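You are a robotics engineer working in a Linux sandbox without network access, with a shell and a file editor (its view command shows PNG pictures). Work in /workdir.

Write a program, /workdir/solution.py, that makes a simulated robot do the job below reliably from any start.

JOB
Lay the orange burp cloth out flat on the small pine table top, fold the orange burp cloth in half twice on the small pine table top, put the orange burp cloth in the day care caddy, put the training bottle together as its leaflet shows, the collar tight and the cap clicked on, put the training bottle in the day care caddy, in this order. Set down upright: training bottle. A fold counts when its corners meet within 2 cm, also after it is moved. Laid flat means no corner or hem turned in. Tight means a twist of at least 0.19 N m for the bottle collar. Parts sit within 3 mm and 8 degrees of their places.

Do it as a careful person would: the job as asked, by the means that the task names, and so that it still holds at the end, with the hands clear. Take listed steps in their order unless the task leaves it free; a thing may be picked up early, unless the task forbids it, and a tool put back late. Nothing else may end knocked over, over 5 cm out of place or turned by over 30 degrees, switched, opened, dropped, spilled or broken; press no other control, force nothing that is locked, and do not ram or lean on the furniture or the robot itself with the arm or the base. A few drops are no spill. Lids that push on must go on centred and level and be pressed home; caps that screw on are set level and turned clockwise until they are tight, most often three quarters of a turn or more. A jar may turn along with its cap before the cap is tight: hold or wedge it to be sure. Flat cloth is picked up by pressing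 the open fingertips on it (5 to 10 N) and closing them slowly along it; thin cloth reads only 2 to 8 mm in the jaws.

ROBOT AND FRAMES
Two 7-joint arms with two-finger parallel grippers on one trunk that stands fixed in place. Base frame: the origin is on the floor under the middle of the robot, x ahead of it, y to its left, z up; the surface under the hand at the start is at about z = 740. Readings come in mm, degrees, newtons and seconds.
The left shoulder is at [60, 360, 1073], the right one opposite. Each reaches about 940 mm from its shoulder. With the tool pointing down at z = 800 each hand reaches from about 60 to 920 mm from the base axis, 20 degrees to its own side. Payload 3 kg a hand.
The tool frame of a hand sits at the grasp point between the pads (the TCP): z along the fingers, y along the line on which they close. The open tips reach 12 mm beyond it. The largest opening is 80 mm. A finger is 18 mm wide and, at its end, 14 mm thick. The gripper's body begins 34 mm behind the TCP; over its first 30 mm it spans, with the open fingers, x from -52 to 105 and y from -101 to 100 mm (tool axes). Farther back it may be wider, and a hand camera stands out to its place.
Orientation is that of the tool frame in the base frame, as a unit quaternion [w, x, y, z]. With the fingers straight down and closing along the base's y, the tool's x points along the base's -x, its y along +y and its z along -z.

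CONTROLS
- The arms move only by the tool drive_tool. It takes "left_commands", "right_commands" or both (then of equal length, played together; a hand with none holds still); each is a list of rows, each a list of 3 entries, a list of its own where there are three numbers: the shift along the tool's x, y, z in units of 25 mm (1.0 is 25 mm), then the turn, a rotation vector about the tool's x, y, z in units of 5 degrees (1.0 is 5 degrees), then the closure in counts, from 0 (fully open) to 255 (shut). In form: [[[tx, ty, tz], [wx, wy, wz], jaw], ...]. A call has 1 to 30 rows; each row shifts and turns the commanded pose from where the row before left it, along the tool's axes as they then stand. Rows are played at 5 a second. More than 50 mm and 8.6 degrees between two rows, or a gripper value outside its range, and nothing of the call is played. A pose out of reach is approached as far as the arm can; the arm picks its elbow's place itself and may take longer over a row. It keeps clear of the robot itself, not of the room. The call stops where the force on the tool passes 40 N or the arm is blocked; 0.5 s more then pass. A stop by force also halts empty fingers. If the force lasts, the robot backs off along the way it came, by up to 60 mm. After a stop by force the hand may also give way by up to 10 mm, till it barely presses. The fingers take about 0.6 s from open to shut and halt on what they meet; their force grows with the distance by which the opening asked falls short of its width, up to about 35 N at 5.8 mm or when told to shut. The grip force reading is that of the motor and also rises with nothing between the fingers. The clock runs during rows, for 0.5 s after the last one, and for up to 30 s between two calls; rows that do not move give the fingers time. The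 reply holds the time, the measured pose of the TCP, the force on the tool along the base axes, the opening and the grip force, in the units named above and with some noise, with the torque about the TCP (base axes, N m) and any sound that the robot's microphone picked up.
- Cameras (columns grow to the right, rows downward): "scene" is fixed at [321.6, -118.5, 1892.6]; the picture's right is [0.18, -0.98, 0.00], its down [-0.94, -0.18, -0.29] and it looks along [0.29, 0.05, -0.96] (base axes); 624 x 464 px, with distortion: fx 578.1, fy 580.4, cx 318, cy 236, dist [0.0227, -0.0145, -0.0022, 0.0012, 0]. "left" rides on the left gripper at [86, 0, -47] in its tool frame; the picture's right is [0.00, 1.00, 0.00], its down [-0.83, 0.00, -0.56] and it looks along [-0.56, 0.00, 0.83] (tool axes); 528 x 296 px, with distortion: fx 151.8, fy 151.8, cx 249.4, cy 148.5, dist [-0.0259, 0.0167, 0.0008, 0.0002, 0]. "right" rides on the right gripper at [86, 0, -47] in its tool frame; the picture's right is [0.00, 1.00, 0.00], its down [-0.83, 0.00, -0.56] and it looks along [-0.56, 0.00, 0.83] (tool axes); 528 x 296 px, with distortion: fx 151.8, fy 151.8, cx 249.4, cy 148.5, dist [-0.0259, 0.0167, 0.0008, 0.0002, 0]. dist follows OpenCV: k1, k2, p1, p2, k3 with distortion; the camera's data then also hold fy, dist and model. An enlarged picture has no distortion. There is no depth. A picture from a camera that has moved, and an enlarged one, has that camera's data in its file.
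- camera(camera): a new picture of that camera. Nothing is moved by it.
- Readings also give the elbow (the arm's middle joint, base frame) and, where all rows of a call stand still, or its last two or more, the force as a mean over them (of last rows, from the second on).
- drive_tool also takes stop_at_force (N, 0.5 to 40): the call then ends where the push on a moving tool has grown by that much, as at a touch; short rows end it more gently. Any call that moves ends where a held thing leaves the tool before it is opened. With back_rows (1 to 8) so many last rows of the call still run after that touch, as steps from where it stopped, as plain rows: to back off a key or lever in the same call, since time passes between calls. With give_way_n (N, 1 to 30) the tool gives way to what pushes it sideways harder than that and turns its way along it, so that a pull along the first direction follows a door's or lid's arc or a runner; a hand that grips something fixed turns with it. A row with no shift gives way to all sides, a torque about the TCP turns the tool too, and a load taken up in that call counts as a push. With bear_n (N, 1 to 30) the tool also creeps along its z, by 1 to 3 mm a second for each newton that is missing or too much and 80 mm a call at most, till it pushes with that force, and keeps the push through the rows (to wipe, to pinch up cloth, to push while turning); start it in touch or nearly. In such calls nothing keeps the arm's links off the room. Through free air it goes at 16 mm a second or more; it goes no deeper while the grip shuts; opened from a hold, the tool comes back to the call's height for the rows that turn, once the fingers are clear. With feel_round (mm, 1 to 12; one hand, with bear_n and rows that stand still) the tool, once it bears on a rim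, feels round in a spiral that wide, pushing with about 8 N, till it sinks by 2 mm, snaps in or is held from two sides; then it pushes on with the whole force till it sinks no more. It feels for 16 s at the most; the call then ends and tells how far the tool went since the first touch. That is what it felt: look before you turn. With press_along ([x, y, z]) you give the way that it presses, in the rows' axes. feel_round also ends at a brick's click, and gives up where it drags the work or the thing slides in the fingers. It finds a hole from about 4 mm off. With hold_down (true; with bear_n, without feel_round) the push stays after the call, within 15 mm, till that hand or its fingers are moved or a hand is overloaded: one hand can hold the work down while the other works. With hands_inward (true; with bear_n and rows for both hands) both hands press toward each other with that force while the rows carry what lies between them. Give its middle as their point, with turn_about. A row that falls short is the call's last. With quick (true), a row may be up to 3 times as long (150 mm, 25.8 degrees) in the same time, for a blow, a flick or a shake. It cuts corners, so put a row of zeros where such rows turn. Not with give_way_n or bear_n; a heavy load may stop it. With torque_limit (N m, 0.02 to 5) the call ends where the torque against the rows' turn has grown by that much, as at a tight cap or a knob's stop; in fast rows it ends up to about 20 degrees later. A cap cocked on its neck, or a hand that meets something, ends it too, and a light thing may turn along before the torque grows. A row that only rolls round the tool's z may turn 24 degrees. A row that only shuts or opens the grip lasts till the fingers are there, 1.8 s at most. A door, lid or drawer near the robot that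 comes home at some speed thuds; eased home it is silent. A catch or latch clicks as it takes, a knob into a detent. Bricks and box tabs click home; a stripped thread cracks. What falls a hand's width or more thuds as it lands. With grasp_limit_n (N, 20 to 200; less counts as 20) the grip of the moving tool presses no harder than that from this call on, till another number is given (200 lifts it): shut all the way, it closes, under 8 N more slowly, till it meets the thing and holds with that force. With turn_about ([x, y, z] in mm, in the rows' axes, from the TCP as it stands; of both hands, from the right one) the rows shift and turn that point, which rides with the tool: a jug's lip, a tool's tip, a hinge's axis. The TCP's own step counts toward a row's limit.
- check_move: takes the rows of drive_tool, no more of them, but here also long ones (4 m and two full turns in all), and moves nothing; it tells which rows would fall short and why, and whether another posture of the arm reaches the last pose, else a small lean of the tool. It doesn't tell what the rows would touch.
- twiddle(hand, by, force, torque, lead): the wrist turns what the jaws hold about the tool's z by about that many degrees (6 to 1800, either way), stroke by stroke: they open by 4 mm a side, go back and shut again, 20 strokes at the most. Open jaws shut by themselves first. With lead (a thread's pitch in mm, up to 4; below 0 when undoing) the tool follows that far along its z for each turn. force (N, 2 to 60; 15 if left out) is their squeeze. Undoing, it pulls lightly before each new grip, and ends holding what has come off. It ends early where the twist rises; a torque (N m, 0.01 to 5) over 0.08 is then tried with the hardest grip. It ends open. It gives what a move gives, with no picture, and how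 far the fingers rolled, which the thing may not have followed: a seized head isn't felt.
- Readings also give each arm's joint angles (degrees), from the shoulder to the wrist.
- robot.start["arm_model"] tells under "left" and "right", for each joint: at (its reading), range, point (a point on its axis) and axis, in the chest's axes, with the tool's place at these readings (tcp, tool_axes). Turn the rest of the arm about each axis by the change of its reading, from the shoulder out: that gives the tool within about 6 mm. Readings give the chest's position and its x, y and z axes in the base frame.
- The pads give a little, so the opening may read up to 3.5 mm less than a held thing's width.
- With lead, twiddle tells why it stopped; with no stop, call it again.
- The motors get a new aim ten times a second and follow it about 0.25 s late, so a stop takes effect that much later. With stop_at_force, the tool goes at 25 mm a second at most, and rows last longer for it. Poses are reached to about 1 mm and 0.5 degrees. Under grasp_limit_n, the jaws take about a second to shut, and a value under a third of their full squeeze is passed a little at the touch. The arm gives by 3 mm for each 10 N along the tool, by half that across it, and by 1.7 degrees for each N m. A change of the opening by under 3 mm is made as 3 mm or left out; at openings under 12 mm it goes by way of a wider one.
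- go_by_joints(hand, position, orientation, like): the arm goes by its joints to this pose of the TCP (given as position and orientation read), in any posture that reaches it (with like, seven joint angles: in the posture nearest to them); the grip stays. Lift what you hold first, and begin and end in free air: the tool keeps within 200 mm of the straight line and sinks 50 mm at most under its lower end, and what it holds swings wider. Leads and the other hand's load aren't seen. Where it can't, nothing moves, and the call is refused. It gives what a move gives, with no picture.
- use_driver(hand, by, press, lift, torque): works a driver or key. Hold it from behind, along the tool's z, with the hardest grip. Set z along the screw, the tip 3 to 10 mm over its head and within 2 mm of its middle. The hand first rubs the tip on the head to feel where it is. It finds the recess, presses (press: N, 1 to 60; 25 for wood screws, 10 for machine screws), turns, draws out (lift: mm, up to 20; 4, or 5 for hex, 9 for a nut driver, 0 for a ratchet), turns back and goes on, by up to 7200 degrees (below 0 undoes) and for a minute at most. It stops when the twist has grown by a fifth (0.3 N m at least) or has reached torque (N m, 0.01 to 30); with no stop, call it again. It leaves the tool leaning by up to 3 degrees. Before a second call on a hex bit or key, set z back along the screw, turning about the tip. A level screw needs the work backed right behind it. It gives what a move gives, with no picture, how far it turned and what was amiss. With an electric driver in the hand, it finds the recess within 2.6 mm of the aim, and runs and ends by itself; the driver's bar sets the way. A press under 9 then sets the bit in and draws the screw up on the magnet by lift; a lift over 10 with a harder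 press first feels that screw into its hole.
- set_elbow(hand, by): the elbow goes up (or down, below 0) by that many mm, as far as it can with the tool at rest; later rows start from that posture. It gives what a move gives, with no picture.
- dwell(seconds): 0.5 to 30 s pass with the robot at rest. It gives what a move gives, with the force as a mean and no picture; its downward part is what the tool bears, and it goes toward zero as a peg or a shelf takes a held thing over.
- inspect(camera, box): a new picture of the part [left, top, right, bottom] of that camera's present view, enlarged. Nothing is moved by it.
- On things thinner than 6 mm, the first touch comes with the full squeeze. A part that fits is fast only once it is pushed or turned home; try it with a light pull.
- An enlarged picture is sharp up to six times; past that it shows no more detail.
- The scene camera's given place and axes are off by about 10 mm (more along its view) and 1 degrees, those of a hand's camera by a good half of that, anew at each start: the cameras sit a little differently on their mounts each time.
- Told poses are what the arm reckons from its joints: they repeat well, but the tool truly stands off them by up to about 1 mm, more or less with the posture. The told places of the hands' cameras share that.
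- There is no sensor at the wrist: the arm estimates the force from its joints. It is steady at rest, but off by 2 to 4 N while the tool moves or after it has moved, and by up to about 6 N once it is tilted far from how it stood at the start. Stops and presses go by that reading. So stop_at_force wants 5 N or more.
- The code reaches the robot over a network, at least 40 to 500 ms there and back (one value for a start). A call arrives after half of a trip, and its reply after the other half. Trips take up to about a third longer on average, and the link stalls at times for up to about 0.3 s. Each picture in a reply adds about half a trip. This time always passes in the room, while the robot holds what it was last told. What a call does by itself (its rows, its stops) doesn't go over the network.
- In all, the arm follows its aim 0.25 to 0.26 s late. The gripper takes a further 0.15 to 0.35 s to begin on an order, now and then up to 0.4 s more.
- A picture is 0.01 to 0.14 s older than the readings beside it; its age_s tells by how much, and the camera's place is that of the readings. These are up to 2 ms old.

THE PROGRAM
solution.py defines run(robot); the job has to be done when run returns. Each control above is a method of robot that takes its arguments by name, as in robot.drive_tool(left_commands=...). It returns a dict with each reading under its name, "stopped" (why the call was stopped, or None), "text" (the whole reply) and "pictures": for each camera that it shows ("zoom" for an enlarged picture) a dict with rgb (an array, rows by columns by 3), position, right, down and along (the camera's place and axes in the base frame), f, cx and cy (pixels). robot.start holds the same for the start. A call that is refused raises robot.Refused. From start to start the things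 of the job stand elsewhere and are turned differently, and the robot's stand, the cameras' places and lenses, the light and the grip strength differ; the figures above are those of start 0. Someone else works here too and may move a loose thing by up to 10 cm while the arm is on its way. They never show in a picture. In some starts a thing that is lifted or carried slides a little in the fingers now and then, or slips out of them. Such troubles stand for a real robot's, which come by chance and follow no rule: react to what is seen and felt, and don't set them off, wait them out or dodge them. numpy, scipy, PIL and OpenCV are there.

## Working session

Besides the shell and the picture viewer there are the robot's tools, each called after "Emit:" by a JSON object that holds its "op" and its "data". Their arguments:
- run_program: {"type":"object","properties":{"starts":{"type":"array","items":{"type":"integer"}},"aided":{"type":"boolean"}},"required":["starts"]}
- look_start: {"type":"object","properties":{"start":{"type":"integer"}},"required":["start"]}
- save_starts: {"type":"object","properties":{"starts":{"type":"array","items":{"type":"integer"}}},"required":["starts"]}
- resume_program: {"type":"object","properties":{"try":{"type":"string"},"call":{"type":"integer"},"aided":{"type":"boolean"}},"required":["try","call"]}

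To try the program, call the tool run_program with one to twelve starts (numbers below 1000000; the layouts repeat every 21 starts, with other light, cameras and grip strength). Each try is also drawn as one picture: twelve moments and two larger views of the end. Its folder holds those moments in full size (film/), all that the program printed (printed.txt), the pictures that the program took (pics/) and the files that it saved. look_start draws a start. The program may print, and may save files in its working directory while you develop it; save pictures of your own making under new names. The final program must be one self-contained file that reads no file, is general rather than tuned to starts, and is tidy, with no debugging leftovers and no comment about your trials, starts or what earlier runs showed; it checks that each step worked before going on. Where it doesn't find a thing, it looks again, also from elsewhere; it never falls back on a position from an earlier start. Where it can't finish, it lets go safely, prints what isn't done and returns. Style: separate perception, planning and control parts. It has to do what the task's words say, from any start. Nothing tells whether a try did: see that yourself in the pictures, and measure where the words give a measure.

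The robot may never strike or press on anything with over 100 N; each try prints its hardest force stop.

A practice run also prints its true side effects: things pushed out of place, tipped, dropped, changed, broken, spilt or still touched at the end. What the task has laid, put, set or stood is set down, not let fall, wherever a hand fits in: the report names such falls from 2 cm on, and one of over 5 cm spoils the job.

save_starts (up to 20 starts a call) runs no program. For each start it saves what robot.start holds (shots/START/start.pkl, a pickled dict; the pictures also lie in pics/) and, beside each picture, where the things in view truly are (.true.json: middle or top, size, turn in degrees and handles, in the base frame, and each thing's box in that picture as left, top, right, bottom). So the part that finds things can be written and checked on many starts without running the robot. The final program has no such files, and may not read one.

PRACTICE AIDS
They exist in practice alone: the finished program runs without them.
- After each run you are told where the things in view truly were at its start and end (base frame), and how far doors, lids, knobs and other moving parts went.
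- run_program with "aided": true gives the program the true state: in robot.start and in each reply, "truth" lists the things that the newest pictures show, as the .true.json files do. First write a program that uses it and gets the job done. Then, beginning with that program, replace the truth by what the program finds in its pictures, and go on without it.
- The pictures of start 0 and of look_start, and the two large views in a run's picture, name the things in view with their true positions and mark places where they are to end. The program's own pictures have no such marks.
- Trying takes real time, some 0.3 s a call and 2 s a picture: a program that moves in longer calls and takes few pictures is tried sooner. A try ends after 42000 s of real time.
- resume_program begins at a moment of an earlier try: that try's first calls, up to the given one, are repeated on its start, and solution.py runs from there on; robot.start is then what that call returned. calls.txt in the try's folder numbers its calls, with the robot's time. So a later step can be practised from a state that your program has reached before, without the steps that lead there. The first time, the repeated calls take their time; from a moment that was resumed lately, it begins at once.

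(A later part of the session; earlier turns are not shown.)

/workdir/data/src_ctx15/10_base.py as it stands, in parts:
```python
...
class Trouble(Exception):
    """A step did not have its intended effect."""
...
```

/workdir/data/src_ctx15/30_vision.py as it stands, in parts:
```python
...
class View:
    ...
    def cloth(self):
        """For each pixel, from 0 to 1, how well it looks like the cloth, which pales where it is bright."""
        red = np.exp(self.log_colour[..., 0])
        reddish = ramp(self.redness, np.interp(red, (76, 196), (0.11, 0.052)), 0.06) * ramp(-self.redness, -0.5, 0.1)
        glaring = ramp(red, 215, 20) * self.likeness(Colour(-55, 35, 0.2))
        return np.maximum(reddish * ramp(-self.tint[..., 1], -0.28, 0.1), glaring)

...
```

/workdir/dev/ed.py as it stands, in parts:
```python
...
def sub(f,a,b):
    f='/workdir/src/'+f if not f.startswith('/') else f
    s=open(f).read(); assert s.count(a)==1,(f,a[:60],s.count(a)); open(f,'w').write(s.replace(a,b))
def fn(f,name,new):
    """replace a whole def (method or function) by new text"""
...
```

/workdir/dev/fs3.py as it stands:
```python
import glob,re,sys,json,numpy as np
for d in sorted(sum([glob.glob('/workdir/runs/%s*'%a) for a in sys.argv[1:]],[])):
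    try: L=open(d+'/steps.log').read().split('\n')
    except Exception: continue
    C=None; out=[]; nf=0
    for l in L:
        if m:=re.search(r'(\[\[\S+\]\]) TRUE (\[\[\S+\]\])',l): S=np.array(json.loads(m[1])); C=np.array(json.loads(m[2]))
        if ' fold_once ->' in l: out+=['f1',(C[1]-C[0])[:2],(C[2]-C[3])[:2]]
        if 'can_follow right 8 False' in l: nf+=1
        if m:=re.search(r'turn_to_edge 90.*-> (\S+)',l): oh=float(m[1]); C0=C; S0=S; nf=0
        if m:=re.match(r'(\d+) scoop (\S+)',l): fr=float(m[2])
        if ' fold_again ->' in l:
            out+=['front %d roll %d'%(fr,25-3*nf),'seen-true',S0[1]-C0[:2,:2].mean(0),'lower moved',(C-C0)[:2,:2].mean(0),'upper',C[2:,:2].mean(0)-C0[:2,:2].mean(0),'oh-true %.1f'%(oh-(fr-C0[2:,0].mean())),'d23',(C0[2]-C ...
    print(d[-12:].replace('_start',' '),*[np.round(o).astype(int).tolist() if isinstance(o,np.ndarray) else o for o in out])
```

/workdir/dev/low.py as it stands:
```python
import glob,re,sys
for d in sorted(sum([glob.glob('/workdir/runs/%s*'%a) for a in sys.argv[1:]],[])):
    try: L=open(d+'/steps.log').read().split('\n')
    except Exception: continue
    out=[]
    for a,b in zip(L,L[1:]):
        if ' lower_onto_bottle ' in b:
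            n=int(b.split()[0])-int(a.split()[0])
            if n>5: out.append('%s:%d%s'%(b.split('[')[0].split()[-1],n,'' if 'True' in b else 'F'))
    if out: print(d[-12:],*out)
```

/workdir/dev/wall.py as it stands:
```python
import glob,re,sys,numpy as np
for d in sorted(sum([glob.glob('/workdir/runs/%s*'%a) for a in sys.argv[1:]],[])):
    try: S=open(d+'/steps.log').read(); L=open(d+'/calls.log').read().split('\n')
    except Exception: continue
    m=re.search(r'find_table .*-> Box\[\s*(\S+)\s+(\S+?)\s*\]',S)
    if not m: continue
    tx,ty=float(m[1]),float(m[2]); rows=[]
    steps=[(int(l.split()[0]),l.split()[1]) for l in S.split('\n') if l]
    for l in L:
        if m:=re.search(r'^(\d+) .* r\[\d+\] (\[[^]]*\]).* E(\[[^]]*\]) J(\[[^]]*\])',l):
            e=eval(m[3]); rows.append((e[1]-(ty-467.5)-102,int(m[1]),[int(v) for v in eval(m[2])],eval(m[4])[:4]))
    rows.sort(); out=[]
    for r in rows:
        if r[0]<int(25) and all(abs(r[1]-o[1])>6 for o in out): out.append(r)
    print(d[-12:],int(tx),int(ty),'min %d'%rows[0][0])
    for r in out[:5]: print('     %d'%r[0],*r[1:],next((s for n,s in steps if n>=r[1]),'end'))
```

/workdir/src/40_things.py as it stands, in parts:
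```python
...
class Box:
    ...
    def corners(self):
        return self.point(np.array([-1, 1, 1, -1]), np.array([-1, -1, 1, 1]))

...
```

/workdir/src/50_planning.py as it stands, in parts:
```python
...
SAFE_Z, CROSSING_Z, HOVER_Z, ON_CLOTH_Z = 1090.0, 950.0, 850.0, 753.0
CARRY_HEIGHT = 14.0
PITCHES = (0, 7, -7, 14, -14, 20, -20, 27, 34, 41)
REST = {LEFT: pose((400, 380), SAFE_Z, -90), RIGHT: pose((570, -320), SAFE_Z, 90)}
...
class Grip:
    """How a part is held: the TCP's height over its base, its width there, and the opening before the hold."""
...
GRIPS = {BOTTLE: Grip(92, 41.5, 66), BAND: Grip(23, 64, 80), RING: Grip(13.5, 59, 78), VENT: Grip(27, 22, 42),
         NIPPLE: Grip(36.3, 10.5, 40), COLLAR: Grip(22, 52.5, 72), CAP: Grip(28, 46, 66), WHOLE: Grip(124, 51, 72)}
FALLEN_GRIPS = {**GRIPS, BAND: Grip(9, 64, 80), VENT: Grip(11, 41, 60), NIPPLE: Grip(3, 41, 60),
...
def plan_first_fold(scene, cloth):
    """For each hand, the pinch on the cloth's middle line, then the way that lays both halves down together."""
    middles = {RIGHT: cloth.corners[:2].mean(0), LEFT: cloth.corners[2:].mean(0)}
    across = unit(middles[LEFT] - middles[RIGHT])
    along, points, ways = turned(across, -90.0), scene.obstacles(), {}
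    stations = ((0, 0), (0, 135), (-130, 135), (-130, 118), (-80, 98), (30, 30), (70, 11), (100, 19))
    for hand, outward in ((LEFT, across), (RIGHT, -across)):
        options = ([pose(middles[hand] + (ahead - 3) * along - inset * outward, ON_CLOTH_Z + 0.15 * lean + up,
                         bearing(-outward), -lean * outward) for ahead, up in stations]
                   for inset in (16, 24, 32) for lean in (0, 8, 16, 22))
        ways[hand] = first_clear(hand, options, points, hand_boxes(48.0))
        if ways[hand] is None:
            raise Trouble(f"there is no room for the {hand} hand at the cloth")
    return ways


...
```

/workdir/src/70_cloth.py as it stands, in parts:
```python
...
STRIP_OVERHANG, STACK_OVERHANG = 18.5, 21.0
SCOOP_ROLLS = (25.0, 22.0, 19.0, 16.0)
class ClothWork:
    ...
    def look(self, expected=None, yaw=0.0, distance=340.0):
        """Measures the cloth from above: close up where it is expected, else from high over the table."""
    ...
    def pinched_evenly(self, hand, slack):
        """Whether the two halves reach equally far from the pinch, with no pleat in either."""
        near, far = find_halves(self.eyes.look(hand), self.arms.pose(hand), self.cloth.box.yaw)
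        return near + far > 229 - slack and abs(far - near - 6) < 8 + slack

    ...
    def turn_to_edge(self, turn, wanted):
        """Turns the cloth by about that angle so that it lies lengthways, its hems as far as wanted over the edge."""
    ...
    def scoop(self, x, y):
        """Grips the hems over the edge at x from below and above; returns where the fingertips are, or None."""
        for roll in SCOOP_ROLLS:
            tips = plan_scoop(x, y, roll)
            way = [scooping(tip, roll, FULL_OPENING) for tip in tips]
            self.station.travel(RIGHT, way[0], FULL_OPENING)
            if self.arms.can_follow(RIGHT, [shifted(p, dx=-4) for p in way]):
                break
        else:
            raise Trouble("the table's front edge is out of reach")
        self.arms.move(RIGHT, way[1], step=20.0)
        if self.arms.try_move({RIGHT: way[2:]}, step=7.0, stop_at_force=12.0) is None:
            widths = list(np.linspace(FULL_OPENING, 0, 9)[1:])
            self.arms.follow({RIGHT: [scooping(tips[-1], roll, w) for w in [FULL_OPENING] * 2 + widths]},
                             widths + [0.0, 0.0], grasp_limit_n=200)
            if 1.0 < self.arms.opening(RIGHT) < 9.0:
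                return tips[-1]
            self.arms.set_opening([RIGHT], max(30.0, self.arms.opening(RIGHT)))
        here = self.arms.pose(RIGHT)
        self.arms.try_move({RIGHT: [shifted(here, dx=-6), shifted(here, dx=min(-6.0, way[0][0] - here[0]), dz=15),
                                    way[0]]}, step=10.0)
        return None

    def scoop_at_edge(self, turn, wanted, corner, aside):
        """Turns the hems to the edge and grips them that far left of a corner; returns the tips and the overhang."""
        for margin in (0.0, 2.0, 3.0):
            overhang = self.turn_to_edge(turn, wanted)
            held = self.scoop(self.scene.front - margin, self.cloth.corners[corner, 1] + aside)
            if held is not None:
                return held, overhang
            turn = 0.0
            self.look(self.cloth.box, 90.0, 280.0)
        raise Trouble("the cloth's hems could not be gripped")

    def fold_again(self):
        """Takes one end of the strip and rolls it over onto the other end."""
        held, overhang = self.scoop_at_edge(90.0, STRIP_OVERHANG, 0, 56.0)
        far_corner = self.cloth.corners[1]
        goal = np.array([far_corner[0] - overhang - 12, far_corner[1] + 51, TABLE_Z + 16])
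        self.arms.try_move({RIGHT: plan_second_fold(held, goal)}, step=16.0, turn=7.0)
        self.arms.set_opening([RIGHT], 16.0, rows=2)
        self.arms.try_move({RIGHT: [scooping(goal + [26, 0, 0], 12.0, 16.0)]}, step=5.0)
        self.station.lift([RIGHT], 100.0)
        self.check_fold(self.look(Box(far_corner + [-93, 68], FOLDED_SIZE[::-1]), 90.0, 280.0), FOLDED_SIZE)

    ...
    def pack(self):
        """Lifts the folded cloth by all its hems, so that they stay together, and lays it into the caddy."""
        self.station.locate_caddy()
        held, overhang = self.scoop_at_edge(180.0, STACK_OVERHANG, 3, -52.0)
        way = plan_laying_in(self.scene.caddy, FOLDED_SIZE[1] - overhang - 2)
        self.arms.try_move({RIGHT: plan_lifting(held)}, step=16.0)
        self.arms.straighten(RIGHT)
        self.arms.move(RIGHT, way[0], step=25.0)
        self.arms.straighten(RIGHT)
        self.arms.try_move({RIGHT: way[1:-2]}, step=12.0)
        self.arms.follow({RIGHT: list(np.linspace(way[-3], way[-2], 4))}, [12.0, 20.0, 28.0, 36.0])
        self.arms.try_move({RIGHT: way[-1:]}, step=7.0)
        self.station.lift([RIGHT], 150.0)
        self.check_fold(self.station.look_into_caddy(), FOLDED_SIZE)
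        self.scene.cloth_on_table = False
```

```bash
cd /workdir/dev; cat > /tmp/e.py <<'EOF'
from ed import *
sub('50_planning.py','Grip(36.3, 10.5, 40)','Grip(37.3, 10.5, 40)')
sub('50_planning.py','(ahead - 3) * along','(ahead - PINCH_BIAS) * along')
sub('50_planning.py','CARRY_HEIGHT = 14.0\n','CARRY_HEIGHT, PINCH_BIAS = 14.0, 5.0\n')
sub('70_cloth.py','abs(far - near - 6) < 8 + slack','abs(far - near - 2 * PINCH_BIAS) < 8 + slack')
sub('70_cloth.py','''returns where the fingertips are, or None."""''','''returns the tips' place and the roll, or None."""''')
sub('70_cloth.py','''                return tips[-1]
''','''                return tips[-1], roll
''')
fn('70_cloth.py','scoop_at_edge','''
    def scoop_at_edge(self, turn, wanted, corner, aside):
        """Turns the hems to the edge and grips them that far left of a corner; returns tips, roll and overhang."""
        for margin in (0.0, 2.0, 3.0):
            overhang = self.turn_to_edge(turn, wanted)
            grip = self.scoop(self.scene.front - margin, self.cloth.corners[corner, 1] + aside)
            if grip is not None:
                return *grip, overhang
            turn = 0.0
            self.look(self.cloth.box, 90.0, 280.0)
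        raise Trouble("the cloth's hems could not be gripped")
''')
sub('70_cloth.py','''        held, overhang = self.scoop_at_edge(90.0, STRIP_OVERHANG, 0, 56.0)
        far_corner = self.cloth.corners[1]
        goal = np.array([far_corner[0] - overhang - 12, far_corner[1] + 51, TABLE_Z + 16])
''','''        held, roll, overhang = self.scoop_at_edge(90.0, STRIP_OVERHANG, 0, 56.0)
        far_corner, drawn_along = self.cloth.corners[1], SCOOP_ROLLS[0] - roll
        goal = np.array([far_corner[0] - drawn_along - overhang - 12, far_corner[1] + 50, TABLE_Z + 16])
''')
sub('70_cloth.py','held, overhang = self.scoop_at_edge(180.0','held, _, overhang = self.scoop_at_edge(180.0')
EOF
PYTHONPATH=. python /tmp/e.py; cd ..; awk 'length>120' src/*.py; python --version; dev/use.sh whole; cp -r src data/src_ctx17a
```

```text
Python 3.13.15
```

Emit:
{"op": "run_program", "data": {"starts": [291,292,293,294,295,296,297,298,299,300,304,305], "aided": true}}

```text
start 291: the program ran to its end; ended at 959 s after 616 calls; force stops 0; side effects: none; picture: runs/168_start291/film.png
truly, at the start (base frame, mm): orange burp cloth middle [413.0, -72.0, 751.0], its own corners [[318.0, -171.0, 741.0], [557.0, -235.0, 745.0], [509.0, 31.0, 741.0], [269.0, 91.0, 742.0]], 60% lying open; small pine table top top [610.0, -82.0, 740.0], turned 90.0 degrees; day caddy top [470.0, -395.0, 744.0], turned -90.0 degrees; training bottle middle [541.0, 211.0, 789.0], turned -7.0 degrees; name band middle [765.0, 264.0, 749.0], turned -86.0 degrees; handle ring middle [308.0, 289.0, 757.0], turned 73.0 degrees; air vent middle [415.0, 147.0, 751.0], turned 150.0 degrees; bottle nipple middle [642.0, 163.0, 758.0], turned -101.0 degrees; bottle collar middle [315.0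, 158.0, 752.0], turned -32.0 degrees; travel cap middle [793.0, 166.0, 761.0], turned 102.0 degrees; chocolate chip blondie middle [510.0, 483.0, 754.0], turned -93.0 degrees; lemon bar middle [400.0, 483.0, 754.0], turned -89.0 degrees; day care caddy middle [470.0, -395.0, 770.0], turned -90.0 degrees; small baking sheet middle [455.0, 520.0, 746.0], turned -90.0 degrees; raspberry bar middle [510.0, 558.0, 754.0], turned -91.0 degrees; bottle leaflet middle [794.0, -157.0, 873.0], turned -96.0 degrees
truly, at the end (base frame, mm): orange burp cloth middle [480.0, -394.0, 746.0], its own corners [[389.0, -331.0, 745.0], [387.0, -334.0, 745.0], [390.0, -339.0, 747.0], [387.0, -331.0, 746.0]], 27% lying open; small pine table top top [610.0, -82.0, 740.0], turned 90.0 degrees; day caddy top [470.0, -395.0, 744.0], turned -90.0 degrees; training bottle middle [347.0, -397.0, 793.0], turned -103.0 degrees; name band middle [347.0, -397.0, 758.0], turned 171.0 degrees; handle ring middle [346.0, -397.0, 839.0], turned 3.0 degrees; air vent middle [347.0, -397.0, 843.0], turned 43.0 degrees; bottle collar middle [347.0, -397.0, 842.0], turned 169.0 degrees; travel cap middle [347.0, -397.0, 869.0], turned 54.0 degrees; lemon bar middle [400.0, 483.0, 754.0], turned -89.0 degrees; day care caddy middle [470.0, -395.0, 770.0], turned -90.0 degrees; chocolate chip blondie middle [510.0, 483.0, 754.0], turned -93.0 degrees; small baking sheet middle [455.0, 520.0, 746.0], turned -90.0 degrees; bottle leaflet middle [794.0, -157.0, 873.0], turned -96.0 degrees; fudge brownie middle [400.0, 558.0, 754.0], turned -87.0 degrees; raspberry bar middle [510.0, 558.0, 754.0], turned -91.0 degrees
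truly, parts that move: brown pizza box inner wall turns from 90 (shut) to 0 (open) degrees: -0 at the start, -0 to -0 on the way, -0 at the end; brown pizza box wall top turns from 90 (shut) to 0 (open) degrees: -0 at the start, -0 to -0 on the way, -0 at the end; brown pizza box front wall turns from 90 (shut) to 0 (open) degrees: -0 at the start, -0 to -0 on the way, -0 at the end
The job is done.

start 292: the program ran to its end; ended at 833 s after 538 calls; force stops 0; side effects: none; picture: runs/168_start292/film.png
truly, at the start (base frame, mm): orange burp cloth middle [588.0, -46.0, 751.0], its own corners [[495.0, -147.0, 741.0], [732.0, -209.0, 746.0], [683.0, 58.0, 741.0], [444.0, 118.0, 743.0]], 60% lying open; small pine table top top [710.0, -82.0, 740.0], turned 90.0 degrees; day caddy top [570.0, -395.0, 744.0], turned -90.0 degrees; training bottle middle [528.0, 190.0, 789.0], turned -166.0 degrees; name band middle [654.0, 95.0, 749.0], turned 82.0 degrees; handle ring middle [398.0, 199.0, 757.0], turned -121.0 degrees; air vent middle [493.0, 342.0, 751.0], turned -48.0 degrees; bottle nipple middle [623.0, 209.0, 758.0], turned -128.0 degrees; bottle collar middle [608.0, 298.0, 752.0], turned 83.0 degrees; travel cap middle [765.0, 359.0, 761.0], turned 167.0 degrees; day care caddy middle [570.0, -395.0, 770.0], turned -90.0 degrees; lemon bar middle [500.0, 483.0, 754.0], turned -89.0 degrees; chocolate chip blondie middle [610.0, 483.0, 754.0], turned -93.0 degrees; small baking sheet middle [555.0, 520.0, 746.0], turned -90.0 degrees
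truly, at the end (base frame, mm): orange burp cloth middle [583.0, -395.0, 746.0], its own corners [[490.0, -331.0, 745.0], [489.0, -335.0, 745.0], [495.0, -337.0, 748.0], [492.0, -330.0, 746.0]], 27% lying open; small pine table top top [710.0, -82.0, 740.0], turned 90.0 degrees; day caddy top [570.0, -395.0, 744.0], turned -90.0 degrees; training bottle middle [446.0, -395.0, 793.0], turned 91.0 degrees; name band middle [446.0, -395.0, 758.0], turned 3.0 degrees; handle ring middle [446.0, -395.0, 839.0], turned 174.0 degrees; bottle collar middle [446.0, -395.0, 842.0], turned -90.0 degrees; travel cap middle [446.0, -395.0, 869.0], turned 106.0 degrees; day care caddy middle [570.0, -395.0, 770.0], turned -90.0 degrees; lemon bar middle [500.0, 483.0, 754.0], turned -89.0 degrees; fudge brownie middle [500.0, 558.0, 754.0], turned -87.0 degrees; small baking sheet middle [555.0, 520.0, 746.0], turned -90.0 degrees; chocolate chip blondie middle [610.0, 483.0, 754.0], turned -93.0 degrees; raspberry bar middle [610.0, 558.0, 754.0], turned -91.0 degrees
truly, parts that move: brown pizza box inner wall turns from 90 (shut) to 0 (open) degrees: -0 at the start, -0 to -0 on the way, -0 at the end
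The job is done.

start 293: the program ran to its end; ended at 810 s after 515 calls; force stops 0; side effects: none; picture: runs/168_start293/film.png
truly, at the start (base frame, mm): orange burp cloth middle [495.0, -150.0, 751.0], its own corners [[394.0, -243.0, 741.0], [629.0, -320.0, 744.0], [597.0, -52.0, 741.0], [361.0, 22.0, 742.0]], 61% lying open; small pine table top top [660.0, -133.0, 740.0], turned 90.0 degrees; day caddy top [520.0, -445.0, 744.0], turned -90.0 degrees; training bottle middle [531.0, 114.0, 789.0], turned 40.0 degrees; name band middle [636.0, 301.0, 749.0], turned -3.0 degrees; handle ring middle [411.0, 173.0, 757.0], turned 125.0 degrees; air vent middle [464.0, 328.0, 751.0], turned 31.0 degrees; bottle nipple middle [535.0, 222.0, 758.0], turned 61.0 degrees; bottle collar middle [640.0, 193.0, 752.0], turned 113.0 degrees; travel cap middle [796.0, 252.0, 761.0], turned 17.0 degrees; bottle leaflet middle [848.0, -187.0, 873.0], turned -99.0 degrees; day care caddy middle [520.0, -445.0, 770.0], turned -90.0 degrees; lemon bar middle [450.0, 432.0, 754.0], turned -89.0 degrees; chocolate chip blondie middle [560.0, 432.0, 754.0], turned -93.0 degrees
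truly, at the end (base frame, mm): orange burp cloth middle [533.0, -440.0, 747.0], its own corners [[440.0, -380.0, 745.0], [437.0, -385.0, 745.0], [441.0, -386.0, 748.0], [437.0, -382.0, 746.0]], 27% lying open; small pine table top top [660.0, -133.0, 740.0], turned 90.0 degrees; day caddy top [520.0, -445.0, 744.0], turned -90.0 degrees; training bottle middle [394.0, -448.0, 793.0], turned -42.0 degrees; name band middle [394.0, -448.0, 758.0], turned -172.0 degrees; handle ring middle [394.0, -448.0, 839.0], turned 3.0 degrees; bottle collar middle [394.0, -448.0, 842.0], turned -6.0 degrees; travel cap middle [394.0, -448.0, 870.0], turned -28.0 degrees; lemon bar middle [450.0, 432.0, 754.0], turned -89.0 degrees; day care caddy middle [520.0, -445.0, 770.0], turned -90.0 degrees; fudge brownie middle [450.0, 507.0, 754.0], turned -87.0 degrees; small baking sheet middle [505.0, 470.0, 746.0], turned -90.0 degrees; chocolate chip blondie middle [560.0, 432.0, 754.0], turned -93.0 degrees; raspberry bar middle [560.0, 507.0, 754.0], turned -91.0 degrees; bottle leaflet middle [848.0, -187.0, 873.0], turned -99.0 degrees; brown pizza box inner wall middle [510.0, 641.0, 741.0], turned to -0.0 degrees (shut 90.0, open 0.0)
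truly, parts that move: brown pizza box inner wall turns from 90 (shut) to 0 (open) degrees: -0 at the start, -0 to -0 on the way, -0 at the end
The job is done.

start 294: the program ran to its end; ended at 858 s after 521 calls; force stops 0; side effects: none; picture: runs/168_start294/film.png
truly, at the start (base frame, mm): orange burp cloth middle [529.0, -68.0, 751.0], its own corners [[441.0, -174.0, 741.0], [679.0, -225.0, 745.0], [620.0, 39.0, 741.0], [379.0, 89.0, 742.0]], 60% lying open; small pine table top top [710.0, -83.0, 740.0], turned 90.0 degrees; day caddy top [570.0, -395.0, 744.0], turned -90.0 degrees; training bottle middle [588.0, 118.0, 789.0], turned 34.0 degrees; name band middle [740.0, 122.0, 749.0], turned 53.0 degrees; handle ring middle [458.0, 171.0, 757.0], turned 69.0 degrees; air vent middle [418.0, 339.0, 751.0], turned -42.0 degrees; bottle nipple middle [567.0, 296.0, 758.0], turned 58.0 degrees; bottle collar middle [659.0, 233.0, 752.0], turned 110.0 degrees; travel cap middle [829.0, 279.0, 761.0], turned -152.0 degrees; day care caddy middle [570.0, -395.0, 770.0], turned -90.0 degrees; lemon bar middle [500.0, 483.0, 754.0], turned -89.0 degrees; chocolate chip blondie middle [610.0, 483.0, 754.0], turned -93.0 degrees
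truly, at the end (base frame, mm): orange burp cloth middle [581.0, -393.0, 746.0], its own corners [[486.0, -335.0, 745.0], [485.0, -338.0, 745.0], [492.0, -339.0, 747.0], [486.0, -333.0, 746.0]], 26% lying open; small pine table top top [710.0, -83.0, 740.0], turned 90.0 degrees; day caddy top [570.0, -395.0, 744.0], turned -90.0 degrees; training bottle middle [446.0, -400.0, 793.0], turned -70.0 degrees; name band middle [445.0, -400.0, 758.0], turned -96.0 degrees; handle ring middle [445.0, -399.0, 839.0], turned -3.0 degrees; bottle collar middle [446.0, -400.0, 842.0], turned -15.0 degrees; travel cap middle [446.0, -400.0, 869.0], turned 142.0 degrees; day care caddy middle [570.0, -395.0, 770.0], turned -90.0 degrees; lemon bar middle [500.0, 483.0, 754.0], turned -89.0 degrees; fudge brownie middle [500.0, 558.0, 754.0], turned -87.0 degrees; small baking sheet middle [555.0, 520.0, 746.0], turned -90.0 degrees; chocolate chip blondie middle [610.0, 483.0, 754.0], turned -93.0 degrees; raspberry bar middle [610.0, 558.0, 754.0], turned -91.0 degrees
The job is done.

start 295: the program ran to its end; ended at 1143 s after 569 calls; force stops 0; side effects: none; picture: runs/168_start295/film.png
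truly, at the start (base frame, mm): orange burp cloth middle [664.0, -87.0, 751.0], its own corners [[559.0, -176.0, 741.0], [785.0, -268.0, 745.0], [772.0, 3.0, 741.0], [542.0, 93.0, 742.0]], 60% lying open; small pine table top top [760.0, -83.0, 740.0], turned 90.0 degrees; day caddy top [620.0, -395.0, 744.0], turned -90.0 degrees; training bottle middle [644.0, 123.0, 789.0], turned -90.0 degrees; name band middle [821.0, 211.0, 749.0], turned -139.0 degrees; handle ring middle [440.0, 296.0, 757.0], turned -94.0 degrees; air vent middle [556.0, 186.0, 751.0], turned -126.0 degrees; bottle nipple middle [464.0, 176.0, 758.0], turned -54.0 degrees; bottle collar middle [561.0, 299.0, 752.0], turned -146.0 degrees; travel cap middle [712.0, 296.0, 761.0], turned -85.0 degrees; day care caddy middle [620.0, -395.0, 770.0], turned -90.0 degrees; lemon bar middle [550.0, 483.0, 754.0], turned -89.0 degrees; chocolate chip blondie middle [660.0, 483.0, 754.0], turned -93.0 degrees; small baking sheet middle [605.0, 520.0, 746.0], turned -90.0 degrees; fudge brownie middle [550.0, 558.0, 754.0], turned -87.0 degrees; raspberry bar middle [660.0, 558.0, 754.0], turned -91.0 degrees
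truly, at the end (base frame, mm): orange burp cloth middle [630.0, -395.0, 746.0], its own corners [[536.0, -334.0, 745.0], [535.0, -339.0, 745.0], [542.0, -336.0, 748.0], [538.0, -331.0, 747.0]], 27% lying open; small pine table top top [760.0, -83.0, 740.0], turned 90.0 degrees; day caddy top [620.0, -395.0, 744.0], turned -90.0 degrees; training bottle middle [498.0, -397.0, 793.0], turned 130.0 degrees; name band middle [498.0, -397.0, 758.0], turned 93.0 degrees; handle ring middle [497.0, -398.0, 839.0], turned 6.0 degrees; air vent middle [498.0, -397.0, 843.0], turned 109.0 degrees; bottle nipple middle [497.0, -397.0, 863.0], turned 175.0 degrees; bottle collar middle [498.0, -397.0, 842.0], turned 20.0 degrees; travel cap middle [498.0, -397.0, 870.0], turned -175.0 degrees; day care caddy middle [620.0, -395.0, 770.0], turned -90.0 degrees; lemon bar middle [550.0, 483.0, 754.0], turned -89.0 degrees; fudge brownie middle [550.0, 558.0, 754.0], turned -87.0 degrees; small baking sheet middle [605.0, 520.0, 746.0], turned -90.0 degrees; chocolate chip blondie middle [660.0, 483.0, 754.0], turned -93.0 degrees
The job is done.

start 296: the program ran to its end; ended at 1006 s after 610 calls; force stops 0; side effects: none; picture: runs/168_start296/film.png
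truly, at the start (base frame, mm): orange burp cloth middle [690.0, 0.0, 751.0], its own corners [[612.0, -114.0, 741.0], [857.0, -139.0, 746.0], [768.0, 117.0, 741.0], [522.0, 138.0, 742.0]], 60% lying open; small pine table top top [810.0, -33.0, 740.0], turned 90.0 degrees; day caddy top [670.0, -345.0, 744.0], turned -90.0 degrees; training bottle middle [731.0, 284.0, 789.0], turned -76.0 degrees; name band middle [779.0, 173.0, 749.0], turned -108.0 degrees; handle ring middle [498.0, 272.0, 757.0], turned -50.0 degrees; air vent middle [686.0, 386.0, 751.0], turned -135.0 degrees; bottle nipple middle [822.0, 291.0, 758.0], turned -51.0 degrees; bottle collar middle [635.0, 175.0, 752.0], turned 114.0 degrees; travel cap middle [545.0, 410.0, 761.0], turned -78.0 degrees; day care caddy middle [670.0, -345.0, 770.0], turned -90.0 degrees; lemon bar middle [600.0, 532.0, 754.0], turned -89.0 degrees
truly, at the end (base frame, mm): orange burp cloth middle [680.0, -344.0, 746.0], its own corners [[585.0, -284.0, 746.0], [585.0, -285.0, 745.0], [592.0, -286.0, 748.0], [588.0, -281.0, 746.0]], 27% lying open; small pine table top top [810.0, -33.0, 740.0], turned 90.0 degrees; day caddy top [670.0, -345.0, 744.0], turned -90.0 degrees; training bottle middle [515.0, 151.0, 789.0], turned -75.0 degrees; name band middle [515.0, 150.0, 754.0], turned 142.0 degrees; handle ring middle [515.0, 150.0, 835.0], turned -86.0 degrees; bottle nipple middle [514.0, 151.0, 859.0], turned -53.0 degrees; bottle collar middle [515.0, 151.0, 842.0], turned -120.0 degrees; travel cap middle [545.0, 410.0, 761.0], turned -78.0 degrees; day care caddy middle [670.0, -345.0, 770.0], turned -90.0 degrees; lemon bar middle [600.0, 532.0, 754.0], turned -89.0 degrees
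truly, parts that move: brown pizza box right front ear turns from 90 (shut) to 0 (open) degrees: -0 at the start, -0 to -0 on the way, -0 at the end
Stopped: the collar was not found on the table.
Not done: put the bottle together; put the bottle in the caddy.

start 297: the program ran to its end; ended at 1128 s after 709 calls; force stops 0; side effects: none; picture: runs/168_start297/film.png
truly, at the start (base frame, mm): orange burp cloth middle [606.0, -146.0, 751.0], its own corners [[528.0, -259.0, 741.0], [770.0, -288.0, 746.0], [686.0, -30.0, 741.0], [441.0, -4.0, 742.0]], 60% lying open; small pine table top top [710.0, -132.0, 740.0], turned 90.0 degrees; day caddy top [570.0, -445.0, 744.0], turned -90.0 degrees; training bottle middle [756.0, 320.0, 789.0], turned 176.0 degrees; name band middle [693.0, 62.0, 749.0], turned -1.0 degrees; handle ring middle [422.0, 106.0, 757.0], turned 21.0 degrees; air vent middle [541.0, 259.0, 751.0], turned 96.0 degrees; bottle nipple middle [579.0, 53.0, 758.0], turned 32.0 degrees; bottle collar middle [608.0, 164.0, 752.0], turned 122.0 degrees; travel cap middle [701.0, 217.0, 761.0], turned -115.0 degrees; day care caddy middle [570.0, -445.0, 770.0], turned -90.0 degrees; chocolate chip blondie middle [610.0, 433.0, 754.0], turned -93.0 degrees; lemon bar middle [500.0, 433.0, 754.0], turned -89.0 degrees; small baking sheet middle [555.0, 470.0, 746.0], turned -90.0 degrees
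truly, at the end (base frame, mm): orange burp cloth middle [580.0, -442.0, 746.0], its own corners [[485.0, -383.0, 745.0], [484.0, -385.0, 745.0], [490.0, -386.0, 748.0], [486.0, -381.0, 747.0]], 27% lying open; small pine table top top [710.0, -132.0, 740.0], turned 90.0 degrees; day caddy top [570.0, -445.0, 744.0], turned -90.0 degrees; training bottle middle [446.0, -447.0, 793.0], turned 71.0 degrees; name band middle [446.0, -447.0, 758.0], turned -48.0 degrees; handle ring middle [446.0, -447.0, 839.0], turned 178.0 degrees; bottle collar middle [446.0, -447.0, 842.0], turned -76.0 degrees; travel cap middle [446.0, -447.0, 870.0], turned 180.0 degrees; lemon bar middle [500.0, 433.0, 754.0], turned -89.0 degrees; day care caddy middle [570.0, -445.0, 770.0], turned -90.0 degrees; fudge brownie middle [500.0, 508.0, 754.0], turned -87.0 degrees; small baking sheet middle [555.0, 470.0, 746.0], turned -90.0 degrees; chocolate chip blondie middle [610.0, 433.0, 754.0], turned -93.0 degrees; raspberry bar middle [610.0, 508.0, 754.0], turned -91.0 degrees
truly, parts that move: brown pizza box inner wall turns from 90 (shut) to 0 (open) degrees: -0 at the start, -0 to -0 on the way, -0 at the end
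The job is done.

start 298: the program ran to its end; ended at 914 s after 536 calls; force stops 0; side effects: none; picture: runs/168_start298/film.png
truly, at the start (base frame, mm): orange burp cloth middle [623.0, -40.0, 751.0], its own corners [[555.0, -160.0, 741.0], [800.0, -166.0, 746.0], [693.0, 82.0, 741.0], [446.0, 86.0, 742.0]], 61% lying open; small pine table top top [760.0, -32.0, 740.0], turned 90.0 degrees; day caddy top [620.0, -345.0, 744.0], turned -90.0 degrees; training bottle middle [842.0, 304.0, 789.0], turned -81.0 degrees; name band middle [763.0, 166.0, 749.0], turned 35.0 degrees; handle ring middle [642.0, 328.0, 757.0], turned -68.0 degrees; air vent middle [482.0, 307.0, 751.0], turned 101.0 degrees; bottle nipple middle [440.0, 165.0, 758.0], turned -83.0 degrees; bottle collar middle [658.0, 170.0, 752.0], turned 126.0 degrees; travel cap middle [746.0, 332.0, 761.0], turned -84.0 degrees; day care caddy middle [620.0, -345.0, 770.0], turned -90.0 degrees; brown pizza box left front ear middle [492.0, 801.0, 741.0], turned to -0.0 degrees (shut 90.0, open 0.0); fudge brownie middle [550.0, 608.0, 754.0], turned -87.0 degrees; lemon bar middle [550.0, 533.0, 754.0], turned -89.0 degrees; brown pizza box inner wall middle [610.0, 741.0, 741.0], turned to -0.0 degrees (shut 90.0, open 0.0); small baking sheet middle [605.0, 570.0, 746.0], turned -90.0 degrees
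truly, at the end (base frame, mm): orange burp cloth middle [625.0, -346.0, 747.0], its own corners [[537.0, -292.0, 746.0], [533.0, -292.0, 745.0], [538.0, -283.0, 749.0], [528.0, -282.0, 748.0]], 28% lying open; small pine table top top [760.0, -32.0, 740.0], turned 90.0 degrees; day caddy top [620.0, -345.0, 744.0], turned -90.0 degrees; training bottle middle [495.0, -348.0, 793.0], turned -172.0 degrees; name band middle [494.0, -347.0, 758.0], turned -38.0 degrees; handle ring middle [495.0, -347.0, 839.0], turned -179.0 degrees; bottle nipple middle [495.0, -348.0, 863.0], turned -167.0 degrees; bottle collar middle [495.0, -348.0, 842.0], turned 29.0 degrees; travel cap middle [495.0, -348.0, 869.0], turned -127.0 degrees; day care caddy middle [620.0, -345.0, 770.0], turned -90.0 degrees; lemon bar middle [550.0, 533.0, 754.0], turned -89.0 degrees; fudge brownie middle [550.0, 608.0, 754.0], turned -87.0 degrees; small baking sheet middle [605.0, 570.0, 746.0], turned -90.0 degrees; chocolate chip blondie middle [660.0, 533.0, 754.0], turned -93.0 degrees
truly, parts that move: brown pizza box left front ear turns from 90 (shut) to 0 (open) degrees: -0 at the start, -0 to -0 on the way, -0 at the end; brown pizza box inner wall turns from 90 (shut) to 0 (open) degrees: -0 at the start, -0 to -0 on the way, -0 at the end
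The job is done.

start 299: the program ran to its end; ended at 853 s after 516 calls; force stops 1, the hardest at 40 N; side effects: none; picture: runs/168_start299/film.png
truly, at the start (base frame, mm): orange burp cloth middle [485.0, -97.0, 751.0], its own corners [[389.0, -194.0, 741.0], [623.0, -265.0, 746.0], [583.0, 4.0, 741.0], [345.0, 69.0, 742.0]], 61% lying open; small pine table top top [610.0, -83.0, 740.0], turned 90.0 degrees; day caddy top [470.0, -395.0, 744.0], turned -90.0 degrees; training bottle middle [489.0, 293.0, 789.0], turned 127.0 degrees; name band middle [617.0, 69.0, 749.0], turned -102.0 degrees; handle ring middle [346.0, 198.0, 757.0], turned -93.0 degrees; air vent middle [348.0, 321.0, 751.0], turned 83.0 degrees; bottle nipple middle [476.0, 173.0, 758.0], turned 34.0 degrees; bottle collar middle [698.0, 290.0, 752.0], turned -43.0 degrees; travel cap middle [695.0, 205.0, 761.0], turned -86.0 degrees; day care caddy middle [470.0, -395.0, 770.0], turned -90.0 degrees; bottle leaflet middle [849.0, 16.0, 873.0], turned -88.0 degrees; chocolate chip blondie middle [510.0, 483.0, 754.0], turned -93.0 degrees; lemon bar middle [400.0, 483.0, 754.0], turned -89.0 degrees
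truly, at the end (base frame, mm): orange burp cloth middle [480.0, -400.0, 747.0], its own corners [[388.0, -335.0, 746.0], [388.0, -340.0, 745.0], [395.0, -338.0, 747.0], [394.0, -329.0, 746.0]], 26% lying open; small pine table top top [610.0, -83.0, 740.0], turned 90.0 degrees; day caddy top [470.0, -395.0, 744.0], turned -90.0 degrees; training bottle middle [345.0, -397.0, 793.0], turned 31.0 degrees; name band middle [344.0, -398.0, 758.0], turned -158.0 degrees; handle ring middle [345.0, -397.0, 839.0], turned -180.0 degrees; bottle nipple middle [344.0, -398.0, 863.0], turned -55.0 degrees; bottle collar middle [345.0, -397.0, 842.0], turned -162.0 degrees; travel cap middle [345.0, -397.0, 869.0], turned 128.0 degrees; lemon bar middle [400.0, 483.0, 754.0], turned -89.0 degrees; day care caddy middle [470.0, -395.0, 770.0], turned -90.0 degrees; chocolate chip blondie middle [510.0, 483.0, 754.0], turned -93.0 degrees; small baking sheet middle [455.0, 520.0, 746.0], turned -90.0 degrees; fudge brownie middle [400.0, 558.0, 754.0], turned -87.0 degrees; raspberry bar middle [510.0, 558.0, 754.0], turned -91.0 degrees
truly, parts that move: brown pizza box inner wall turns from 90 (shut) to 0 (open) degrees: -0 at the start, -0 to -0 on the way, -0 at the end; brown pizza box wall top turns from 90 (shut) to 0 (open) degrees: -0 at the start, -0 to -0 on the way, -0 at the end
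The job is done.

start 300: the program ran to its end; ended at 994 s after 578 calls; force stops 0; side effects: none; picture: runs/168_start300/film.png
truly, at the start (base frame, mm): orange burp cloth middle [548.0, -111.0, 751.0], its own corners [[453.0, -210.0, 741.0], [689.0, -277.0, 746.0], [645.0, -9.0, 741.0], [406.0, 54.0, 742.0]], 60% lying open; small pine table top top [710.0, -82.0, 740.0], turned 90.0 degrees; day caddy top [570.0, -395.0, 744.0], turned -90.0 degrees; training bottle middle [638.0, 298.0, 789.0], turned 152.0 degrees; name band middle [759.0, 211.0, 749.0], turned 62.0 degrees; handle ring middle [455.0, 172.0, 757.0], turned 56.0 degrees; air vent middle [477.0, 317.0, 751.0], turned 66.0 degrees; bottle nipple middle [637.0, 177.0, 758.0], turned 46.0 degrees; bottle collar middle [741.0, 377.0, 752.0], turned 99.0 degrees; travel cap middle [741.0, 84.0, 761.0], turned -97.0 degrees; day care caddy middle [570.0, -395.0, 770.0], turned -90.0 degrees; chocolate chip blondie middle [610.0, 483.0, 754.0], turned -93.0 degrees; lemon bar middle [500.0, 483.0, 754.0], turned -89.0 degrees; bottle leaflet middle [943.0, 0.0, 873.0], turned -88.0 degrees; small baking sheet middle [555.0, 520.0, 746.0], turned -90.0 degrees
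truly, at the end (base frame, mm): orange burp cloth middle [586.0, -393.0, 747.0], its own corners [[498.0, -329.0, 745.0], [497.0, -332.0, 745.0], [495.0, -333.0, 748.0], [491.0, -329.0, 747.0]], 27% lying open; small pine table top top [710.0, -82.0, 740.0], turned 90.0 degrees; day caddy top [570.0, -395.0, 744.0], turned -90.0 degrees; training bottle middle [445.0, -397.0, 793.0], turned -120.0 degrees; name band middle [445.0, -398.0, 758.0], turned 164.0 degrees; handle ring middle [446.0, -398.0, 839.0], turned 178.0 degrees; bottle nipple middle [445.0, -397.0, 863.0], turned 137.0 degrees; bottle collar middle [445.0, -397.0, 842.0], turned 160.0 degrees; travel cap middle [445.0, -397.0, 869.0], turned 176.0 degrees; day care caddy middle [570.0, -395.0, 770.0], turned -90.0 degrees; lemon bar middle [500.0, 483.0, 754.0], turned -89.0 degrees; fudge brownie middle [500.0, 558.0, 754.0], turned -87.0 degrees; small baking sheet middle [555.0, 520.0, 746.0], turned -90.0 degrees; chocolate chip blondie middle [610.0, 483.0, 754.0], turned -93.0 degrees; raspberry bar middle [610.0, 558.0, 754.0], turned -91.0 degrees
The job is done.

start 304: the program ran to its end; ended at 957 s after 581 calls; force stops 0; side effects: none; picture: runs/168_start304/film.png
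truly, at the start (base frame, mm): orange burp cloth middle [418.0, -59.0, 751.0], its own corners [[327.0, -161.0, 741.0], [565.0, -220.0, 746.0], [512.0, 46.0, 741.0], [271.0, 100.0, 742.0]], 60% lying open; small pine table top top [610.0, -83.0, 740.0], turned 90.0 degrees; day caddy top [470.0, -395.0, 744.0], turned -90.0 degrees; training bottle middle [430.0, 146.0, 789.0], turned 98.0 degrees; name band middle [563.0, 223.0, 749.0], turned 32.0 degrees; handle ring middle [331.0, 217.0, 757.0], turned 99.0 degrees; air vent middle [554.0, 313.0, 751.0], turned 22.0 degrees; bottle nipple middle [655.0, 73.0, 758.0], turned 28.0 degrees; bottle collar middle [428.0, 264.0, 752.0], turned -31.0 degrees; travel cap middle [800.0, 190.0, 761.0], turned 80.0 degrees; day care caddy middle [470.0, -395.0, 770.0], turned -90.0 degrees; bottle leaflet middle [827.0, -102.0, 873.0], turned -87.0 degrees
truly, at the end (base frame, mm): orange burp cloth middle [474.0, -397.0, 747.0], its own corners [[387.0, -332.0, 745.0], [386.0, -333.0, 745.0], [383.0, -336.0, 747.0], [381.0, -332.0, 746.0]], 27% lying open; small pine table top top [610.0, -83.0, 740.0], turned 90.0 degrees; day caddy top [470.0, -395.0, 744.0], turned -90.0 degrees; training bottle middle [469.0, 1.0, 789.0], turned 47.0 degrees; name band middle [470.0, 1.0, 754.0], turned -1.0 degrees; handle ring middle [469.0, 1.0, 835.0], turned 56.0 degrees; bottle nipple middle [469.0, 1.0, 859.0], turned -13.0 degrees; bottle collar middle [469.0, 1.0, 838.0], turned -100.0 degrees; travel cap middle [895.0, 159.0, 761.0], turned 81.0 degrees; lemon bar middle [400.0, 483.0, 754.0], turned -89.0 degrees; day care caddy middle [470.0, -395.0, 770.0], turned -90.0 degrees; chocolate chip blondie middle [510.0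, 483.0, 754.0], turned -93.0 degrees; small baking sheet middle [455.0, 520.0, 746.0], turned -90.0 degrees; fudge brownie middle [400.0, 558.0, 754.0], turned -87.0 degrees; raspberry bar middle [510.0, 558.0, 754.0], turned -91.0 degrees; bottle leaflet middle [849.0, -109.0, 873.0], turned -91.0 degrees
Stopped: the cap cannot be reached.
Not done: put the bottle together; put the bottle in the caddy.

start 305: the program ran to its end; ended at 1002 s after 676 calls; force stops 0; side effects: none; picture: runs/168_start305/film.png
truly, at the start (base frame, mm): orange burp cloth middle [462.0, -102.0, 751.0], its own corners [[378.0, -211.0, 741.0], [620.0, -252.0, 746.0], [548.0, 9.0, 741.0], [304.0, 48.0, 742.0]], 61% lying open; small pine table top top [610.0, -82.0, 740.0], turned 90.0 degrees; day caddy top [470.0, -395.0, 744.0], turned -90.0 degrees; training bottle middle [324.0, 375.0, 789.0], turned -84.0 degrees; name band middle [615.0, 84.0, 749.0], turned -51.0 degrees; handle ring middle [320.0, 225.0, 757.0], turned 69.0 degrees; air vent middle [414.0, 267.0, 751.0], turned 94.0 degrees; bottle nipple middle [486.0, 169.0, 758.0], turned -80.0 degrees; bottle collar middle [490.0, 271.0, 752.0], turned 68.0 degrees; travel cap middle [630.0, 255.0, 761.0], turned -151.0 degrees; chocolate chip blondie middle [510.0, 483.0, 754.0], turned -93.0 degrees; raspberry bar middle [510.0, 558.0, 754.0], turned -91.0 degrees; lemon bar middle [400.0, 483.0, 754.0], turned -89.0 degrees; small baking sheet middle [455.0, 520.0, 746.0], turned -90.0 degrees; bottle leaflet middle [813.0, -128.0, 873.0], turned -88.0 degrees; fudge brownie middle [400.0, 558.0, 754.0], turned -87.0 degrees
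truly, at the end (base frame, mm): orange burp cloth middle [480.0, -392.0, 746.0], its own corners [[386.0, -330.0, 745.0], [385.0, -331.0, 745.0], [392.0, -336.0, 747.0], [390.0, -328.0, 746.0]], 26% lying open; small pine table top top [610.0, -82.0, 740.0], turned 90.0 degrees; day caddy top [470.0, -395.0, 744.0], turned -90.0 degrees; training bottle middle [346.0, -398.0, 793.0], turned -179.0 degrees; name band middle [346.0, -398.0, 758.0], turned -177.0 degrees; handle ring middle [347.0, -398.0, 839.0], turned 0.0 degrees; bottle nipple middle [346.0, -398.0, 863.0], turned -121.0 degrees; bottle collar middle [346.0, -398.0, 842.0], turned -59.0 degrees; travel cap middle [346.0, -398.0, 869.0], turned 146.0 degrees; lemon bar middle [400.0, 483.0, 754.0], turned -89.0 degrees; day care caddy middle [470.0, -395.0, 770.0], turned -90.0 degrees; chocolate chip blondie middle [510.0, 483.0, 754.0], turned -93.0 degrees; small baking sheet middle [455.0, 520.0, 746.0], turned -90.0 degrees; fudge brownie middle [400.0, 558.0, 754.0], turned -87.0 degrees; raspberry bar middle [510.0, 558.0, 754.0], turned -91.0 degrees; bottle leaflet middle [813.0, -128.0, 873.0], turned -88.0 degrees
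The job is done.
```

```bash
cd /workdir; for d in runs/168_*; do echo $d $(tail -2 $d/printed.txt | tr '\n' ' ' | cut -c1-200) $(grep -c '!' $d/steps.log); done; python dev/fs.py 168; python dev/fs3.py 168; python dev/low.py 168; python dev/wall.py 168
```

```text
runs/168_start291 The job is done. 0
runs/168_start292 The job is done. 0
runs/168_start293 The job is done. 0
runs/168_start294 The job is done. 0
runs/168_start295 The job is done. 1
runs/168_start296 Stopped: the collar was not found on the table. Not done: put the bottle together; put the bottle in the caddy. 7
runs/168_start297 The job is done. 0
runs/168_start298 The job is done. 0
runs/168_start299 The job is done. 0
runs/168_start300 The job is done. 0
runs/168_start304 Stopped: the cap cannot be reached. Not done: put the bottle together; put the bottle in the caddy. 9
runs/168_start305 The job is done. 2
168 291 | oh 16.0 len 389/374 in[11,12] w2.4g38 w2.4g39 =>   2,  6   2, -2 G8 | oh 19.2 in[10,14,14,15] w3.6g39 w3.2g39 =>   2, -6  -1,  2 G8 =>   2, -6  -1,  2 G8
168 292 | oh 15.7 len 385/375 in[13,14] w2.2g26 w2.2g27 =>   4,  4   6, -4 G8 | oh 19.6 in[12,15,16,19] w3.7g26 w3.0g26 =>   6, -4   2,  3 G8 =>   6, -4   2,  3 G8
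168 293 | oh 16.4 len 386/372 in[11,13] w2.2g25 w2.2g24 =>   4,  2   6, -2 G9 | oh 20.6 in[10,15,16,19] w3.4g25 w3.2g25 =>   2, -4  -2,  0 G6 =>   2, -4  -2,  0 G6
168 294 | oh 16.2 len 389/370 in[10,12] w2.2g43 w2.2g42 =>  -4,  3   0, -5 G9 | oh 20.6 in[17,17,15,19] w3.2g43 w3.1g43 =>   6, -2   0,  4 G8 =>   6, -2   0,  4 G8
168 295 | oh 15.9 len 388/374 in[13,13] w2.3g26 w2.3g27 =>  -2,  0   0, -8 G10 | oh 18.9 in[16,18,14,18] w3.5g27 w3.2g27 =>   6,  0   2,  6 G8 =>   6,  0   2,  6 G8
168 296 | oh 16.0 len 387/371 in[12,15] w2.2g38 w2.2g39 =>  -2,  2   2, -4 G7 | oh 20.3 in[14,15,13,17] w3.2g39 w3.1g39 =>   7, -2   3,  4 G7
168 297 | oh 15.8 len 388/370 in[10,11] w2.3g35 w2.3g35 =>  -2,  2   1, -4 G6 | oh 20.5 in[18,19,17,20] w3.2g35 w3.2g35 =>   6, -2   2,  3 G6 =>   6, -2   2,  3 G6
168 298 | oh 15.8 len 369/368 in[12,17] w2.3g27 w3.0g27 =>  -8, -9   2,-12 G13 | oh 19.4 in[14,16,8,18] w3.9g26 w3.2g26 =>   3,  9  -7, 10 G13 =>   3,  9  -7, 10 G13
168 299 | oh 17.7 len 386/374 in[14,17] w2.1g30 w2.1g31 =>  -7,  0  -6,-10 G14 | oh 18.7 in[19,20,12,14] w3.1g31 w3.1g30 =>   7,  0   6,  8 G12 =>   7,  0   6,  8 G12
168 300 | oh 16.2 len 384/377 in[13,13] w2.2g43 w2.2g43 =>   4,  2   6, -2 G7 | oh 19.5 in[8,9,13,15] w3.0g42 w3.0g42 =>  -2, -2  -6,  2 G7 =>  -2, -2  -6,  2 G7
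168 304 | oh 16.3 len 387/372 in[12,11] w2.3g42 w2.3g42 =>  -2,  2   0, -3 G5 | oh 21.2 in[16,17,15,17] w3.0g43 w3.0g43 =>  -4, -4  -6,  0 G6
168 305 | oh 15.7 len 381/376 in[16,17] w2.2g41 w2.2g41 =>   0,  6   0, -2 G9 | oh 19.8 in[17,19,16,18] w3.1g41 w3.1g40 =>   6, -6   4,  2 G8 =>   6, -6   4,  2 G8
168 291 f1 [4, -2] [7, -2] front 250 roll 19 seen-true [-2, 2] lower moved [-10, -1] upper [-8, 0] oh-true 4.5 d23 [1, 8] [-1, 8]
168 292 f1 [7, -2] [7, -2] front 350 roll 25 seen-true [-3, -2] lower moved [-6, -4] upper [-1, -4] oh-true 2.1 d23 [1, 7] [-2, 8]
168 293 f1 [9, -5] [2, -2] front 300 roll 25 seen-true [0, 6] lower moved [-2, 0] upper [2, 0] oh-true 3.6 d23 [2, 3] [-3, 4]
168 294 f1 [5, 1] [7, -2] front 349 roll 25 seen-true [-2, 0] lower moved [-2, 0] upper [-4, -2] oh-true 4.5 d23 [2, 6] [-4, 8]
168 295 f1 [7, -3] [7, 0] front 400 roll 25 seen-true [-4, -1] lower moved [-4, 0] upper [-5, -4] oh-true 2.8 d23 [0, 7] [-3, 8]
168 296 f1 [4, -1] [6, -1] front 449 roll 25 seen-true [-2, 0] lower moved [-3, -1] upper [-3, -2] oh-true 1.5 d23 [3, 6] [-3, 6]
168 297 f1 [4, -2] [6, 0] front 350 roll 25 seen-true [-2, 0] lower moved [-2, 0] upper [-3, -2] oh-true 5.1 d23 [1, 7] [-3, 6]
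168 298 f1 [1, -2] [4, 0] front 399 roll 25 seen-true [-6, 0] lower moved [1, 1] upper [-2, -10] oh-true 0.5 d23 [5, 5] [-10, 3]
168 299 f1 [8, -1] [8, 0] front 249 roll 19 seen-true [-5, -2] lower moved [-7, -2] upper [-14, -6] oh-true 2.1 d23 [3, 9] [-1, 10]
168 300 f1 [3, -1] [5, 1] front 349 roll 25 seen-true [-2, 1] lower moved [-7, -4] upper [-2, -4] oh-true 2.3 d23 [0, 4] [-2, 5]
168 304 f1 [3, 0] [6, 3] front 249 roll 19 seen-true [-4, 1] lower moved [-8, -1] upper [-9, -2] oh-true 3.9 d23 [-1, 6] [-1, 5]
168 305 f1 [2, -1] [7, 1] front 250 roll 19 seen-true [-2, 4] lower moved [-8, -2] upper [-8, 0] oh-true -1.6 d23 [1, 8] [-1, 9]
168_start295 ring:6
168_start296 collar:54F
168_start297 ring:6 vent:40
168_start298 ring:6
168_start305 vent:52F
168_start291 611 -82 min 39
168_start292 710 -82 min 66
168_start293 660 -133 min 95
168_start294 710 -81 min 63
168_start295 759 -82 min 81
168_start296 809 -30 min 28
168_start297 710 -132 min 108
168_start298 759 -30 min 12
     12 532 [496, -348, 973] [23, -12, -22, 146] leave
168_start299 610 -82 min 35
168_start300 710 -83 min 73
168_start304 611 -82 min 51
168_start305 611 -82 min 41
```

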